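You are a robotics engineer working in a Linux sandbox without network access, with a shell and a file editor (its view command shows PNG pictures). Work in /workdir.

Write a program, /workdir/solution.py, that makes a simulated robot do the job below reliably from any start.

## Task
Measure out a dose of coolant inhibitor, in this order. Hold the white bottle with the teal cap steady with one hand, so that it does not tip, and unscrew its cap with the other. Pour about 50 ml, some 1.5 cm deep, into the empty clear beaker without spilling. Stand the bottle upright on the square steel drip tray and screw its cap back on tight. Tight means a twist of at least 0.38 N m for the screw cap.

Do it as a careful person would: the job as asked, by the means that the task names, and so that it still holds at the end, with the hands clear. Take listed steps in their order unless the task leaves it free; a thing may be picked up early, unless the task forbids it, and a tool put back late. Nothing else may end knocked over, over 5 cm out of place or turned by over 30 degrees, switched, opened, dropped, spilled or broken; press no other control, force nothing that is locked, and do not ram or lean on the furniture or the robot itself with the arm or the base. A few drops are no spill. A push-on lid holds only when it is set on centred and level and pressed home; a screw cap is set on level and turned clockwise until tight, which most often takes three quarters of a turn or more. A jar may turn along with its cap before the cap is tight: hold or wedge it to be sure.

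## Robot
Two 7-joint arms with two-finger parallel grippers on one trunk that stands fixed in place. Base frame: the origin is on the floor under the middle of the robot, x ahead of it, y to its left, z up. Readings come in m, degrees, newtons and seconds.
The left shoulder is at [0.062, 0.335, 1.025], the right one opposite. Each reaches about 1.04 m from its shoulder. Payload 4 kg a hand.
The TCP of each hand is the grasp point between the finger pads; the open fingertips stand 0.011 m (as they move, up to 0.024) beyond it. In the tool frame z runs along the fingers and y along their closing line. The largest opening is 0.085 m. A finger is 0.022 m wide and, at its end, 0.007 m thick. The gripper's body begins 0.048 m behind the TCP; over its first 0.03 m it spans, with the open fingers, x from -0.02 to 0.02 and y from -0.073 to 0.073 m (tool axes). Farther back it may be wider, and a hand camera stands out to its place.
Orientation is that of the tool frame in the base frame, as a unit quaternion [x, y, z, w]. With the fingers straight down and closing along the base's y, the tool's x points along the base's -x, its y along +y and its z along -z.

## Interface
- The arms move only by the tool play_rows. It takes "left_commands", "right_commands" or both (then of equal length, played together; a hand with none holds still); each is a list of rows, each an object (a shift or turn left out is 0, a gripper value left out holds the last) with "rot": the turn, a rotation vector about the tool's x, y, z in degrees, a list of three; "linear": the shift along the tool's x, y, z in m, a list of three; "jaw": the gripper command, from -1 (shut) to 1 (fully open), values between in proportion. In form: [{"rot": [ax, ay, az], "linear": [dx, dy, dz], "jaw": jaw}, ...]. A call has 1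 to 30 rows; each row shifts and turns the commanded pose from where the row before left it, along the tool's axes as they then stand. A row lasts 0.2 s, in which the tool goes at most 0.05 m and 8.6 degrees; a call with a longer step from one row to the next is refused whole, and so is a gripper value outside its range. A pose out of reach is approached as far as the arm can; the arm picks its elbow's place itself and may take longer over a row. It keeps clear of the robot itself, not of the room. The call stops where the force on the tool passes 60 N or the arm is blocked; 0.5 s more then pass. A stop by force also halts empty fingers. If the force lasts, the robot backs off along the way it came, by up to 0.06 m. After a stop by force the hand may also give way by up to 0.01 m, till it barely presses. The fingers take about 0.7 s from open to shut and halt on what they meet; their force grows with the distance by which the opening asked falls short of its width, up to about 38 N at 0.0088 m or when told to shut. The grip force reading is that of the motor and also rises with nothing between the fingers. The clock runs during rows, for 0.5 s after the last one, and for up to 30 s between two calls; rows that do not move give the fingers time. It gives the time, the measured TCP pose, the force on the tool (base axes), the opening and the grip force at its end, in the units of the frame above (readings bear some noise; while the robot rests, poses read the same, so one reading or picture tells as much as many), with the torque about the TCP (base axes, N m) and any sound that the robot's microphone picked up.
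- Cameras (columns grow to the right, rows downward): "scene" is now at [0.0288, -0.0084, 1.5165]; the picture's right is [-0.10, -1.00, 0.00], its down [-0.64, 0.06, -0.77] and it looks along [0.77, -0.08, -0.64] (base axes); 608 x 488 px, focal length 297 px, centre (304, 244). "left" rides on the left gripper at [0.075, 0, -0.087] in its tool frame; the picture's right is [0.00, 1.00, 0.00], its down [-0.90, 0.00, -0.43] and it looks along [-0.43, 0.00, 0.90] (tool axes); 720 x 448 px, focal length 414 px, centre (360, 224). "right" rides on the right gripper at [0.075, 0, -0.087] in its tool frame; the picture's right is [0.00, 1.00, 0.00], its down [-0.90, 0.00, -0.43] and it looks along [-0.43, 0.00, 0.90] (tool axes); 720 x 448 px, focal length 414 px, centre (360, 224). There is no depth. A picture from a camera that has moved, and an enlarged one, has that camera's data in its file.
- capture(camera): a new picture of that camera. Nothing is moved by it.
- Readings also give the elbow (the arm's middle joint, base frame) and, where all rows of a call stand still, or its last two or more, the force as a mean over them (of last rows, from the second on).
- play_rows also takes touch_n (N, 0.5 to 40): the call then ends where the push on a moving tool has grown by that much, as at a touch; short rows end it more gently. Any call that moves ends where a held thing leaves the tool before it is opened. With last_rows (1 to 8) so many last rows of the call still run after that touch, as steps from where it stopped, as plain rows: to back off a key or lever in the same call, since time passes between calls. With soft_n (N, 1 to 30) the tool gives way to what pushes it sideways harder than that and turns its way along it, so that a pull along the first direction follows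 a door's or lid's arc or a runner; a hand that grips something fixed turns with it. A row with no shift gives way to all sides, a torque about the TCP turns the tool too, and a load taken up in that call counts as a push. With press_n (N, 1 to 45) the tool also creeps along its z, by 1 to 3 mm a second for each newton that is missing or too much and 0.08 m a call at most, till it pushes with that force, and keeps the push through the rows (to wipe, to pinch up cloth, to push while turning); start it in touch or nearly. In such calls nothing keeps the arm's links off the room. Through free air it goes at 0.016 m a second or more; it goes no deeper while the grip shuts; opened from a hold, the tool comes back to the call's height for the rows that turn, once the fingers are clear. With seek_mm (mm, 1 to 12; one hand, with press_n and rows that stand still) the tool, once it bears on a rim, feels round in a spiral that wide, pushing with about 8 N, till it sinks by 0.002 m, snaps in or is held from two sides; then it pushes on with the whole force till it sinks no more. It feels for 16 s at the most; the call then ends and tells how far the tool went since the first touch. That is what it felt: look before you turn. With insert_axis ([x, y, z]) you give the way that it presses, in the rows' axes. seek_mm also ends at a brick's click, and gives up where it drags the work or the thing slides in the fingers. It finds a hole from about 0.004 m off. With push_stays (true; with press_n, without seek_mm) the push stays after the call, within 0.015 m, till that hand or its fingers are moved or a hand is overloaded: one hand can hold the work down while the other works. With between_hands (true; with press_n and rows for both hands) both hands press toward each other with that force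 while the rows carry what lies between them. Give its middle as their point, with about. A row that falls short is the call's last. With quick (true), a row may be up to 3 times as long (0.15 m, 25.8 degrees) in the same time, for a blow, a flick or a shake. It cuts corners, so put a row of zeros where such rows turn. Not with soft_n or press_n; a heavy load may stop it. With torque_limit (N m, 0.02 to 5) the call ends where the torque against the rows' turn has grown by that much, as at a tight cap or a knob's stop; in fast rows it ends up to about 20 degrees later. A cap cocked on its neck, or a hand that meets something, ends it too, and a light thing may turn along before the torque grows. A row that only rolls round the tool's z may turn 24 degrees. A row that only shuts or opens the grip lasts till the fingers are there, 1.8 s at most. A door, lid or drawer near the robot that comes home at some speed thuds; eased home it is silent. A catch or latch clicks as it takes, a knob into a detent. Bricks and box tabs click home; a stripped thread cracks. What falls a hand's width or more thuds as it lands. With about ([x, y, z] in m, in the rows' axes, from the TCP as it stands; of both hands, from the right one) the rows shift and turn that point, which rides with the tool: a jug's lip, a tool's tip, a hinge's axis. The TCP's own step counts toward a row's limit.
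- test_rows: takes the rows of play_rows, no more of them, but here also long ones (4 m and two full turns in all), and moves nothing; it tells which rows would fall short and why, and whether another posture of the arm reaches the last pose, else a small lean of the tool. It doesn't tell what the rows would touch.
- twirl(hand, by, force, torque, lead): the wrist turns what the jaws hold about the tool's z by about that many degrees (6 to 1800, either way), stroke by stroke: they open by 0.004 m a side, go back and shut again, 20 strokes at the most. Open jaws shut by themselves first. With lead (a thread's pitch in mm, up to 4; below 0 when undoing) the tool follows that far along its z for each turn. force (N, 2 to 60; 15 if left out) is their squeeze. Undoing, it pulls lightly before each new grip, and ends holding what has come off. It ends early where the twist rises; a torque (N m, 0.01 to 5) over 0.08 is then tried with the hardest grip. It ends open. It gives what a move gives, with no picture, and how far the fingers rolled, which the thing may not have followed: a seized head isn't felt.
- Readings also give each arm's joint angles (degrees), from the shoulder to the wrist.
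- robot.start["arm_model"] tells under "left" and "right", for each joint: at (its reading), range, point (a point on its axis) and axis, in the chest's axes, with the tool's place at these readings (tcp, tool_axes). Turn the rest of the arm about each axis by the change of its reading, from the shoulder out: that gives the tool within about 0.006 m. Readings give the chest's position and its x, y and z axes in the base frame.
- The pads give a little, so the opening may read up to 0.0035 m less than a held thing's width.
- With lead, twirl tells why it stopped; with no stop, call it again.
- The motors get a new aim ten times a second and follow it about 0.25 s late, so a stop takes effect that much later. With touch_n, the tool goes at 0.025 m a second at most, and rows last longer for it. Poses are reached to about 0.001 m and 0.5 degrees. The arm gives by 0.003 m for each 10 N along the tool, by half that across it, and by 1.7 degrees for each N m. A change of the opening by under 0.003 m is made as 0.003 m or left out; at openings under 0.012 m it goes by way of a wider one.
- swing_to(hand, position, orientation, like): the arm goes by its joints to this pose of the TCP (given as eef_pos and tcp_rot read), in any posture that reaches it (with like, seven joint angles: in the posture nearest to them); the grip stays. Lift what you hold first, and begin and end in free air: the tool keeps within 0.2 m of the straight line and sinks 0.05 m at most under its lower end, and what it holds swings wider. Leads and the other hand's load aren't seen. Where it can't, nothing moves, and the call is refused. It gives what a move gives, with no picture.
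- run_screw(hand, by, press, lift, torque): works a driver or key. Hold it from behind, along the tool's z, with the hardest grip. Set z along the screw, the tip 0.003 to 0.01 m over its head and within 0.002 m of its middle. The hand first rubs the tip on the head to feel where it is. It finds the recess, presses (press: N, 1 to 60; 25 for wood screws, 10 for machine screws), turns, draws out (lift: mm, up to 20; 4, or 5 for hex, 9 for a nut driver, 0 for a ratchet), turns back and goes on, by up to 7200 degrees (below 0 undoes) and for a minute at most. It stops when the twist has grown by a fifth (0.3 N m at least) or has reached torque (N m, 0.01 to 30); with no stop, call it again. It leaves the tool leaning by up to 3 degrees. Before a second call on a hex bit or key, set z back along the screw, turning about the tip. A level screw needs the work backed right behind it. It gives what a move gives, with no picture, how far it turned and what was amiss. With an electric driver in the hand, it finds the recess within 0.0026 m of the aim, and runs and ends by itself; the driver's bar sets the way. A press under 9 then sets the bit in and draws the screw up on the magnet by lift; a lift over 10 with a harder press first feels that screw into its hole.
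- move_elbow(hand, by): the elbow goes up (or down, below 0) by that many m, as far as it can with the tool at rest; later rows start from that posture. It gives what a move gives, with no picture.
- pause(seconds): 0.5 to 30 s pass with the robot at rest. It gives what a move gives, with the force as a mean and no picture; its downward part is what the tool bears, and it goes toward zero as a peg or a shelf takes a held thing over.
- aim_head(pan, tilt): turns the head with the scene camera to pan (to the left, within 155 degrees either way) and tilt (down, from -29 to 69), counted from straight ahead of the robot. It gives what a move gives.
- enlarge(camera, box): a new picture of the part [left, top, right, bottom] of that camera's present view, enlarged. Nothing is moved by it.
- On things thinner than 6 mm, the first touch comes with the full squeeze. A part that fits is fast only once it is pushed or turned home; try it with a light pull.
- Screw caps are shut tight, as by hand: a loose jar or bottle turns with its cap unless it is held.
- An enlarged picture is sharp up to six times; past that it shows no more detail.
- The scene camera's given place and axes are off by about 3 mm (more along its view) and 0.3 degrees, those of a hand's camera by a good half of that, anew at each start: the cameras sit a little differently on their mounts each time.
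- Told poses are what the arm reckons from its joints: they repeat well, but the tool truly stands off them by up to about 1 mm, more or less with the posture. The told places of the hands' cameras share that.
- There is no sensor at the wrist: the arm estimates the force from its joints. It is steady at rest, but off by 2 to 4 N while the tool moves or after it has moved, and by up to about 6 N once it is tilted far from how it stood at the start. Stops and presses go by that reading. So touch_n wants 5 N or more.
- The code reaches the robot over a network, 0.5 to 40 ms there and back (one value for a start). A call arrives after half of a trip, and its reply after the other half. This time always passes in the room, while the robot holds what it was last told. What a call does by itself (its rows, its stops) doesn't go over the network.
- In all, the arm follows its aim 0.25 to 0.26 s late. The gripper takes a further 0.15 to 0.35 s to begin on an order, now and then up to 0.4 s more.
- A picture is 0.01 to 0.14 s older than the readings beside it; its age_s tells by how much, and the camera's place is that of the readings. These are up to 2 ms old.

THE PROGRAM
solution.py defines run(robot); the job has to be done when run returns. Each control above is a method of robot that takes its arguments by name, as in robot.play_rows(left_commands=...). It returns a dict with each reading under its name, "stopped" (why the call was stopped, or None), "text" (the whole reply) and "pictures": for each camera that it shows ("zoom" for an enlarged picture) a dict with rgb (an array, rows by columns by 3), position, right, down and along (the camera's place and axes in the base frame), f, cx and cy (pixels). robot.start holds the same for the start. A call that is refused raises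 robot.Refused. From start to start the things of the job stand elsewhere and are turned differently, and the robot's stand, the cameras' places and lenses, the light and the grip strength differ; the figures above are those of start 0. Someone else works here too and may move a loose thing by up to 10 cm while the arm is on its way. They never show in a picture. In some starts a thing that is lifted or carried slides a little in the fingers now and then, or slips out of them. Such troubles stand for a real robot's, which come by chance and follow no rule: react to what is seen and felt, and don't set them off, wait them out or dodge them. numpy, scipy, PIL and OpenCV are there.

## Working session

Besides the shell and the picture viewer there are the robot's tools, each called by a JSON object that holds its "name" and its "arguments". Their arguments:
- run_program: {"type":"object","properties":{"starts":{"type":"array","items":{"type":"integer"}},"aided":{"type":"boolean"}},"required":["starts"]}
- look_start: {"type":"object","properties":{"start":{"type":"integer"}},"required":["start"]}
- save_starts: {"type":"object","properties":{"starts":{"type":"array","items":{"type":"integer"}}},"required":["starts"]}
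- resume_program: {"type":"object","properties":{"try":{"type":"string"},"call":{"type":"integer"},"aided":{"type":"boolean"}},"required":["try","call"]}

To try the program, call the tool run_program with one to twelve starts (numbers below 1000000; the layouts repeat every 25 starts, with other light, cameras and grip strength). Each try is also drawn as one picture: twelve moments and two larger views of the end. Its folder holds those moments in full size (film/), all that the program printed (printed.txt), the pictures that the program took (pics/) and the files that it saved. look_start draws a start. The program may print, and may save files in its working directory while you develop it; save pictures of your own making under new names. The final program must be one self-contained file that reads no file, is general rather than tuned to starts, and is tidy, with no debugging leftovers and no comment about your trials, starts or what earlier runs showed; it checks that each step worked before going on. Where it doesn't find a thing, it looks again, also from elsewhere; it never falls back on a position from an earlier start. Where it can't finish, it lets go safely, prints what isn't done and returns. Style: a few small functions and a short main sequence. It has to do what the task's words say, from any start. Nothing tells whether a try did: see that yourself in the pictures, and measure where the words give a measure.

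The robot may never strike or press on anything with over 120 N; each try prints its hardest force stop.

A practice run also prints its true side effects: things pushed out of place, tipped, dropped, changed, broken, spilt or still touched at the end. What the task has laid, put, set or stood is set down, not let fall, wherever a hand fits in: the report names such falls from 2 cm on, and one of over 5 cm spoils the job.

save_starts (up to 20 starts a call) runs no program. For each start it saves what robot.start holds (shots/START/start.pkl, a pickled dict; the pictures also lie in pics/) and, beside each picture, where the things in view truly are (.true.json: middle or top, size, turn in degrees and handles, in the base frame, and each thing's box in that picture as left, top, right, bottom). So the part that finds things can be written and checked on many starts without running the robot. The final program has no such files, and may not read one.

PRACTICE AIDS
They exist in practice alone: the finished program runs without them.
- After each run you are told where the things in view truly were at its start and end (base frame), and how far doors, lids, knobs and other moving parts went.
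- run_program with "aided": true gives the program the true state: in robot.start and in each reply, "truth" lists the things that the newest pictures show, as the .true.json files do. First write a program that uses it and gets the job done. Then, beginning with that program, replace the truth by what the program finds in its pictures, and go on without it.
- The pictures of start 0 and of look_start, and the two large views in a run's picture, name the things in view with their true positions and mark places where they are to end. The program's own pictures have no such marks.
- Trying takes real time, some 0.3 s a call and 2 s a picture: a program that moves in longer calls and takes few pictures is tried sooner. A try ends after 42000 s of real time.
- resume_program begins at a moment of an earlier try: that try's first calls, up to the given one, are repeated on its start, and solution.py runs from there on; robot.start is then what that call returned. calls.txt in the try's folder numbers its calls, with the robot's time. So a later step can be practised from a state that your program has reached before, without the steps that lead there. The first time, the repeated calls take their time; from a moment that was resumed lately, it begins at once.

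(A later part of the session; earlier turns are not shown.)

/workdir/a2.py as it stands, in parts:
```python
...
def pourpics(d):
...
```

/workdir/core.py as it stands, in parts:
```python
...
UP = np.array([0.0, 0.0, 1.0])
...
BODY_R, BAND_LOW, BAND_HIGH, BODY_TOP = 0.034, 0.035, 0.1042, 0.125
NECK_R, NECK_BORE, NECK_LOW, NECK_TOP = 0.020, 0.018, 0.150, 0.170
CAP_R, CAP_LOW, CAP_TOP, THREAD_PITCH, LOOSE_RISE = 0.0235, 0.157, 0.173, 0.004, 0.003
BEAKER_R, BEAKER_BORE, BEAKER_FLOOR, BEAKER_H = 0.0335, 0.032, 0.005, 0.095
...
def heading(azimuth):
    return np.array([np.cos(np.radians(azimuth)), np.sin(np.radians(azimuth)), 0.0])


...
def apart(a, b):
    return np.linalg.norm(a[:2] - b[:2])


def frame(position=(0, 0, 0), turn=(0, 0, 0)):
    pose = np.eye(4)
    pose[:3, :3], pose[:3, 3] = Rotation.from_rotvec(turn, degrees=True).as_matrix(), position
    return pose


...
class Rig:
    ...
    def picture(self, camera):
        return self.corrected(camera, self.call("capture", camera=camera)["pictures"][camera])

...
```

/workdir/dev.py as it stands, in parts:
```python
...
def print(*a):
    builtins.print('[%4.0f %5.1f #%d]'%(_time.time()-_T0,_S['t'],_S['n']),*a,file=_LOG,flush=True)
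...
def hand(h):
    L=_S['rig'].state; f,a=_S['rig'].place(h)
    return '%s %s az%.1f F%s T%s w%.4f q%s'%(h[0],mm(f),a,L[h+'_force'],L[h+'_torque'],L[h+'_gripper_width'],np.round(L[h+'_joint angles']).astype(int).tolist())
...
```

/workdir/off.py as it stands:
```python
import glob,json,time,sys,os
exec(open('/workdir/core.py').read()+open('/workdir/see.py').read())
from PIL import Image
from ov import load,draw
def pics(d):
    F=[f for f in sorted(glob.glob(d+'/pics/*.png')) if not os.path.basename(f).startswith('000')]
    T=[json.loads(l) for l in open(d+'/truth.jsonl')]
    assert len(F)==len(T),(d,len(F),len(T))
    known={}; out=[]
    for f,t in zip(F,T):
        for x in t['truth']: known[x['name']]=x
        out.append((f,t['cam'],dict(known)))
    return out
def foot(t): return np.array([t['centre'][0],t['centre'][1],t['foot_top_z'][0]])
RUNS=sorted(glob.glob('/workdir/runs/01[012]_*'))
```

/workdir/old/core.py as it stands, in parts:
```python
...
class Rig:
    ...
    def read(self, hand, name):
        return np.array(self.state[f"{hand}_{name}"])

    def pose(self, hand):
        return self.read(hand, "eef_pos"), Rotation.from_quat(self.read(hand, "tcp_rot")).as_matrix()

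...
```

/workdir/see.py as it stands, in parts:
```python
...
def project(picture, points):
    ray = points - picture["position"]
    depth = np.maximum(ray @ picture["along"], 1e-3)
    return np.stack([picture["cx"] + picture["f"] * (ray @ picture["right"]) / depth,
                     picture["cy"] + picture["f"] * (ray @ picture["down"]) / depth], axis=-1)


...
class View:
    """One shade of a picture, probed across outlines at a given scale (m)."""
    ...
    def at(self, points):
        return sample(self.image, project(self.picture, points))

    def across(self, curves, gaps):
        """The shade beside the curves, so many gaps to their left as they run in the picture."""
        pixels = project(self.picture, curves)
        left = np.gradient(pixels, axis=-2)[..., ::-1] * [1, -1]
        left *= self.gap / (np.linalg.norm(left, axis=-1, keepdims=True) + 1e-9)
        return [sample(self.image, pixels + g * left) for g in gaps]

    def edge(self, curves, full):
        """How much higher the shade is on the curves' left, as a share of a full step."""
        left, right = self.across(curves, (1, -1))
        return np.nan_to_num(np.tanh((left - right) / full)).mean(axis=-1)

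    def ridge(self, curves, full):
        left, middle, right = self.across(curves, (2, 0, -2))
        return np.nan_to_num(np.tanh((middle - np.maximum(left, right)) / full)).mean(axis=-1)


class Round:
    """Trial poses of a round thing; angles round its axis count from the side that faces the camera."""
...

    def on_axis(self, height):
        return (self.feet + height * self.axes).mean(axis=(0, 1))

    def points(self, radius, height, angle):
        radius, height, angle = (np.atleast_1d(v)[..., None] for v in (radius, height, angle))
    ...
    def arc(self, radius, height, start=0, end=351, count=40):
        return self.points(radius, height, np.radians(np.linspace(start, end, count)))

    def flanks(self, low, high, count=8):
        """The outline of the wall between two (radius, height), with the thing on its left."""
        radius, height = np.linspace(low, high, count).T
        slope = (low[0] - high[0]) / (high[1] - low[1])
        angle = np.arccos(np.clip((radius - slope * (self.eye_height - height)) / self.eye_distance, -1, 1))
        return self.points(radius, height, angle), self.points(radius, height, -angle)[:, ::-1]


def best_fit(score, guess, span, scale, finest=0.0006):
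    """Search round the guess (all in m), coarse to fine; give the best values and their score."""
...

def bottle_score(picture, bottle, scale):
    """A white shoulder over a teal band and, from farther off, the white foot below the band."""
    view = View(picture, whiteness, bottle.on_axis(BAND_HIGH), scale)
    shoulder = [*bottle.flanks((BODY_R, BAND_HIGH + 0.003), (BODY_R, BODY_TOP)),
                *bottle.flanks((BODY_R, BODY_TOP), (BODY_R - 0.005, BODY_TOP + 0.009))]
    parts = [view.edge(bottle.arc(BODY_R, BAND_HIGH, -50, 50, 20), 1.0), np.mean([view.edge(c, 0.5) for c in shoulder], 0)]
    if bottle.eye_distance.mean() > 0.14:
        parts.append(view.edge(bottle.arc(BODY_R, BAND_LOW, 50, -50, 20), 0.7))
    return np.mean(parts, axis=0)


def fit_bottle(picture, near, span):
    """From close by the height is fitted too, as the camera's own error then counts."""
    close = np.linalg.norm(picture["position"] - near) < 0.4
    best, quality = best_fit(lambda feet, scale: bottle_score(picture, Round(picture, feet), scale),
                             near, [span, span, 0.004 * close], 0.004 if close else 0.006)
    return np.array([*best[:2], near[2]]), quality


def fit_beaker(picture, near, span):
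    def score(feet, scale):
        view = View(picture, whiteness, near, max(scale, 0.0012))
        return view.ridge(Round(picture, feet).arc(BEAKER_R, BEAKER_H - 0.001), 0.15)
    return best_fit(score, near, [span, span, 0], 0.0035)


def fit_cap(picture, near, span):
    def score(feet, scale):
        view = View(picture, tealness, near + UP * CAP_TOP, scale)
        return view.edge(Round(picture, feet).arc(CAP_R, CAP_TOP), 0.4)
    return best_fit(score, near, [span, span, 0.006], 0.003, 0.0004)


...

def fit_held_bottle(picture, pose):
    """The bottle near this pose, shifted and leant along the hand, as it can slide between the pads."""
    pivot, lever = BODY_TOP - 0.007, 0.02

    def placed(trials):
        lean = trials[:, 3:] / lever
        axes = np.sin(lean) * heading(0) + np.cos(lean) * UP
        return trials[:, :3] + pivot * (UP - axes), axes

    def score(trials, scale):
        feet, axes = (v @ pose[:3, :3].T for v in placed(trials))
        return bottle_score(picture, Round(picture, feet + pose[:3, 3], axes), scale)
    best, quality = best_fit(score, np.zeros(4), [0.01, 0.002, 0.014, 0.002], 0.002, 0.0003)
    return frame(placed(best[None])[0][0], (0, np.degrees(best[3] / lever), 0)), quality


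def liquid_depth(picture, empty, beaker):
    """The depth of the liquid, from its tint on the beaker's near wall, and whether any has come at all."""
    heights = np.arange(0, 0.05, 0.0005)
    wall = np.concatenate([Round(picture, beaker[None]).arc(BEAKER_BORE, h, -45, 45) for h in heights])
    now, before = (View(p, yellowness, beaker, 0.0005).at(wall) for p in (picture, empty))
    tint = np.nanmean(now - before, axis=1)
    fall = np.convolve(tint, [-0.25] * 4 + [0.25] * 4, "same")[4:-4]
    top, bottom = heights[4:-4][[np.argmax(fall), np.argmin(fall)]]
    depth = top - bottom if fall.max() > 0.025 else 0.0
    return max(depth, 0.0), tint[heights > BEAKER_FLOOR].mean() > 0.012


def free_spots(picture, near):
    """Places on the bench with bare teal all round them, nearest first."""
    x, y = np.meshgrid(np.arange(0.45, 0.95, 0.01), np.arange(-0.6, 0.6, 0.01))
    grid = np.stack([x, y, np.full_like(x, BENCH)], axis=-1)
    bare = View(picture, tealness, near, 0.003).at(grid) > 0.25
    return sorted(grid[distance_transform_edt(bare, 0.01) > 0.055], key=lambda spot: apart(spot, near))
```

```bash
cd /workdir && cp core.py old/core_014.py && cp see.py old/see_014.py && cp job.py old/job_014.py
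python - <<'E'
s=open('see.py').read()
old=s[s.index('    def edge(self, curves, full):'):s.index('    def ridge(self')]
s=s.replace(old,'''    def steps(self, curves, full):
        """How much higher the shade is on the curves' left, point by point, as a share of a full step."""
        left, right = self.across(curves, (1, -1))
        return np.tanh((left - right) / full)

    def edge(self, curves, full):
        return np.nan_to_num(self.steps(curves, full)).mean(axis=-1)

''')
old=s[s.index('def bottle_score('):s.index('def fit_beaker(')]
s=s.replace(old,'''def fit_bottle(picture, near, span):
    """A white shoulder over a teal band; from close by the height is fitted too, as the camera's error counts."""
    def score(feet, scale):
        bottle, view = Round(picture, feet), View(picture, whiteness, near + UP * BAND_HIGH, scale)
        shoulder = [*bottle.flanks((BODY_R, BAND_HIGH + 0.003), (BODY_R, BODY_TOP)),
                    *bottle.flanks((BODY_R, BODY_TOP), (BODY_R - 0.005, BODY_TOP + 0.009))]
        parts = [view.edge(bottle.arc(BODY_R, BAND_HIGH, -50, 50, 20), 1.0),
                 np.mean([view.edge(curve, 0.5) for curve in shoulder], axis=0)]
        if distance > 0.14:
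            parts.append(view.edge(bottle.arc(BODY_R, BAND_LOW, 50, -50, 20), 0.7))
        return np.mean(parts, axis=0)
    distance = apart(picture["position"], near)
    close = np.linalg.norm(picture["position"] - near) < 0.4
    best, quality = best_fit(score, near, [span, span, 0.004 * close], 0.004 if close else 0.006)
    return np.array([*best[:2], near[2]]), quality


''')
s=s.replace("return best_fit(score, near, [span, span, 0.006], 0.003, 0.0004)","return best_fit(score, near + LOOSE_RISE * UP, [span, span, 0.012], 0.003, 0.0004)")
old=s[s.index('def fit_held_bottle('):s.index('def free_spots(')]
s=s.replace(old,'''def fit_held_bottle(picture, pose):
    """The bottle near this pose, shifted and leant as it can slide between the pads, by what is in view of it."""
    pivot, lever = BODY_TOP - 0.007, 0.02
    profile = [(BODY_R, BAND_HIGH + 0.003), (BODY_R, BODY_TOP), (NECK_R, NECK_LOW), (NECK_R, NECK_TOP - 0.005)]

    def placed(trials):
        lean = trials[:, 3:] / lever
        axes = np.sin(lean) * heading(0) + np.cos(lean) * UP
        return trials[:, :3] + pivot * (UP - axes), axes

    def score(trials, scale):
        feet, axes = (v @ pose[:3, :3].T for v in placed(trials))
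        bottle = Round(picture, feet + pose[:3, 3], axes)
        view = View(picture, whiteness, pose[:3, 3] + BAND_HIGH * pose[:3, 2], scale)
        walls = [view.steps(curve, 0.5) for ends in zip(profile, profile[1:]) for curve in bottle.flanks(*ends, 6)]
        steps = np.hstack([view.steps(bottle.arc(BODY_R, BAND_HIGH, -65, 65, 18), 1.0), *walls])
        return np.nansum(steps, axis=1) / np.maximum(np.isfinite(steps).sum(axis=1), 30)
    best, quality = best_fit(score, [0, 0, -0.02, 0], [0.016, 0.002, 0.026, 0.004], 0.002, 0.0003)
    return frame(placed(best[None])[0][0], (0, np.degrees(best[3] / lever), 0)), quality


WALL_HEIGHTS = np.arange(-0.004, 0.05, 0.0005)


def wall_tint(picture, beaker):
    """The yellowness of the beaker's near wall, a row for each height, on the side away from the hand."""
    wall = np.concatenate([Round(picture, beaker[None]).arc(BEAKER_BORE, h, -60, 15) for h in WALL_HEIGHTS])
    return np.nan_to_num(View(picture, yellowness, beaker, 0.0005).at(wall))


def liquid_depth(tint):
    """From the tint that the wall has gained: the height of the liquid's band, and whether any has come at all."""
    profile = np.median(tint, axis=1)
    peak = np.argmax(profile[WALL_HEIGHTS < BEAKER_FLOOR + 0.007])
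    bottom = np.argmax(profile > 0.5 * profile[peak])
    top = peak + np.argmax(np.r_[profile[peak:-1] < 0.72 * profile[peak], True])
    depth = WALL_HEIGHTS[top] - WALL_HEIGHTS[bottom] if profile[peak] > 0.055 else 0.0
    return depth, tint[WALL_HEIGHTS > BEAKER_FLOOR].mean() > 0.01


''')
s=s.replace('''    def on_axis(self, height):
        return (self.feet + height * self.axes).mean(axis=(0, 1))

''','')
open('see.py','w').write(s)
E
cat > a4.py <<'E'
from a2 import *
for s in (2,3,4,5,7,8,9,10,12,17,20,22):
    beaker,ld,L,TT,pic=pourpics('runs/014_start%d'%s)
    e=wall_tint(ld(L[0][0]-2),beaker); o=[]; Q=[]
    for n,dep,wet,tilt in L:
        p=ld(n); t=wall_tint(p,beaker)-e; d,w=liquid_depth(t); Q.append(fit_beaker(p,beaker,0.003)[1])
        if w or d or dep: o.append('%.0f:%.1f%s(%.1f)'%(tilt,d*1e3,'' if w else '-',dep))
    print(s,'rim q min %.2f'%min(Q),' '.join(o))
E
python a4.py
```

```text
2 rim q min 0.81 86:4.0(0.0) 87:9.5(0.0) 88:8.5(0.0) 89:12.0(10.5) 89:16.5(17.0) 50:17.5(17.5)
3 rim q min 0.33 86:0.0(0.0) 87:0.0(0.0) 88:7.5(8.5) 88:12.0(12.0) 50:14.5(14.5)
4 rim q min 0.76 86:0.0(0.0) 87:11.5(0.0) 88:6.5(0.0) 89:12.5(12.0) 50:14.5(14.5)
5 rim q min 0.79 88:0.0(0.0) 89:8.0(0.0) 90:8.0(8.5) 90:12.0(11.5) 90:14.5(14.0) 50:15.0(15.5)
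7 rim q min 0.50 86:0.0(0.0) 87:5.5(0.0) 88:8.5(9.0) 88:10.0(11.0) 88:16.0(16.5) 50:17.5(17.5)
8 rim q min 0.87 84:0.0(0.0) 85:5.5(0.0) 86:7.0(0.0) 87:8.5(0.0) 88:10.0(11.0) 88:16.0(16.5) 50:18.0(18.5)
9 rim q min 0.80 84:4.0(0.0) 85:5.0(0.0) 86:7.0(0.0) 87:11.0(11.0) 87:13.0(13.5) 50:15.5(16.0)
10 rim q min 0.79 86:0.0(0.0) 88:0.0(0.0) 89:9.0(9.0) 89:13.0(14.0) 50:14.5(15.5)
12 rim q min 0.47 86:6.5(0.0) 87:7.5(0.0) 88:8.0(7.5) 88:11.5(11.5) 88:14.5(15.0) 50:16.5(16.5)
17 rim q min 0.68 86:0.0(0.0) 88:9.0(0.0) 89:12.0(0.0) 90:15.5(16.0) 50:17.0(17.5)
20 rim q min 0.18 70:0.0(0.0) 72:0.0(0.0) 74:0.0(0.0) 76:0.0(0.0) 80:0.0(0.0) 85:0.0(0.0) 86:0.0(0.0) 87:4.5(0.0) 88:6.5(0.0) 89:8.0(0.0) 90:11.0(12.0) 50:15.5(16.5)
22 rim q min 0.57 86:0.0(0.0) 87:4.5(0.0) 88:7.0(7.0) 88:7.5(8.0) 88:14.0(14.5) 50:14.0(14.5)
```

```bash
cd /workdir && cat > a5.py <<'E'
from a2 import *
rows=[]
for s in (20,3,12):
    beaker,ld,L,TT,pic=pourpics('runs/014_start%d'%s)
    row=[]
    pick=[(L[0][0]-4,0,'F',40)]+[min(L[:-1],key=lambda l:abs(l[3]-t)) for t in (52,62,70,78,84,88)]
    for n,dep,wet,tilt in pick:
        p=ld(n); c=project(p,beaker+0.06*UP).astype(int)
        im=np.ascontiguousarray(cv2.getRectSubPix(p['rgb'],(280,400),(float(c[0]),float(c[1]))))
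        for h in (0.005,0.02):
            for u in project(p,Round(p,beaker[None]).arc(BEAKER_BORE,h,-60,15,8))[0]: cv2.circle(im,tuple((u-c+[140,200]).astype(int)),1,(255,0,255),-1)
        cv2.putText(im,'%d %.0f q%.2f'%(s,tilt,fit_beaker(p,beaker,0.003)[1]),(2,14),0,0.5,(255,255,0),1)
        row.append(im)
    rows.append(np.hstack(row)); print(beaker)
Image.fromarray(np.vstack(rows)).save('v/m.png')
E
python a5.py
```

```text
[0.753 0.004 0.86 ]
[ 0.648 -0.232  0.86 ]
[ 0.88  -0.071  0.86 ]
```

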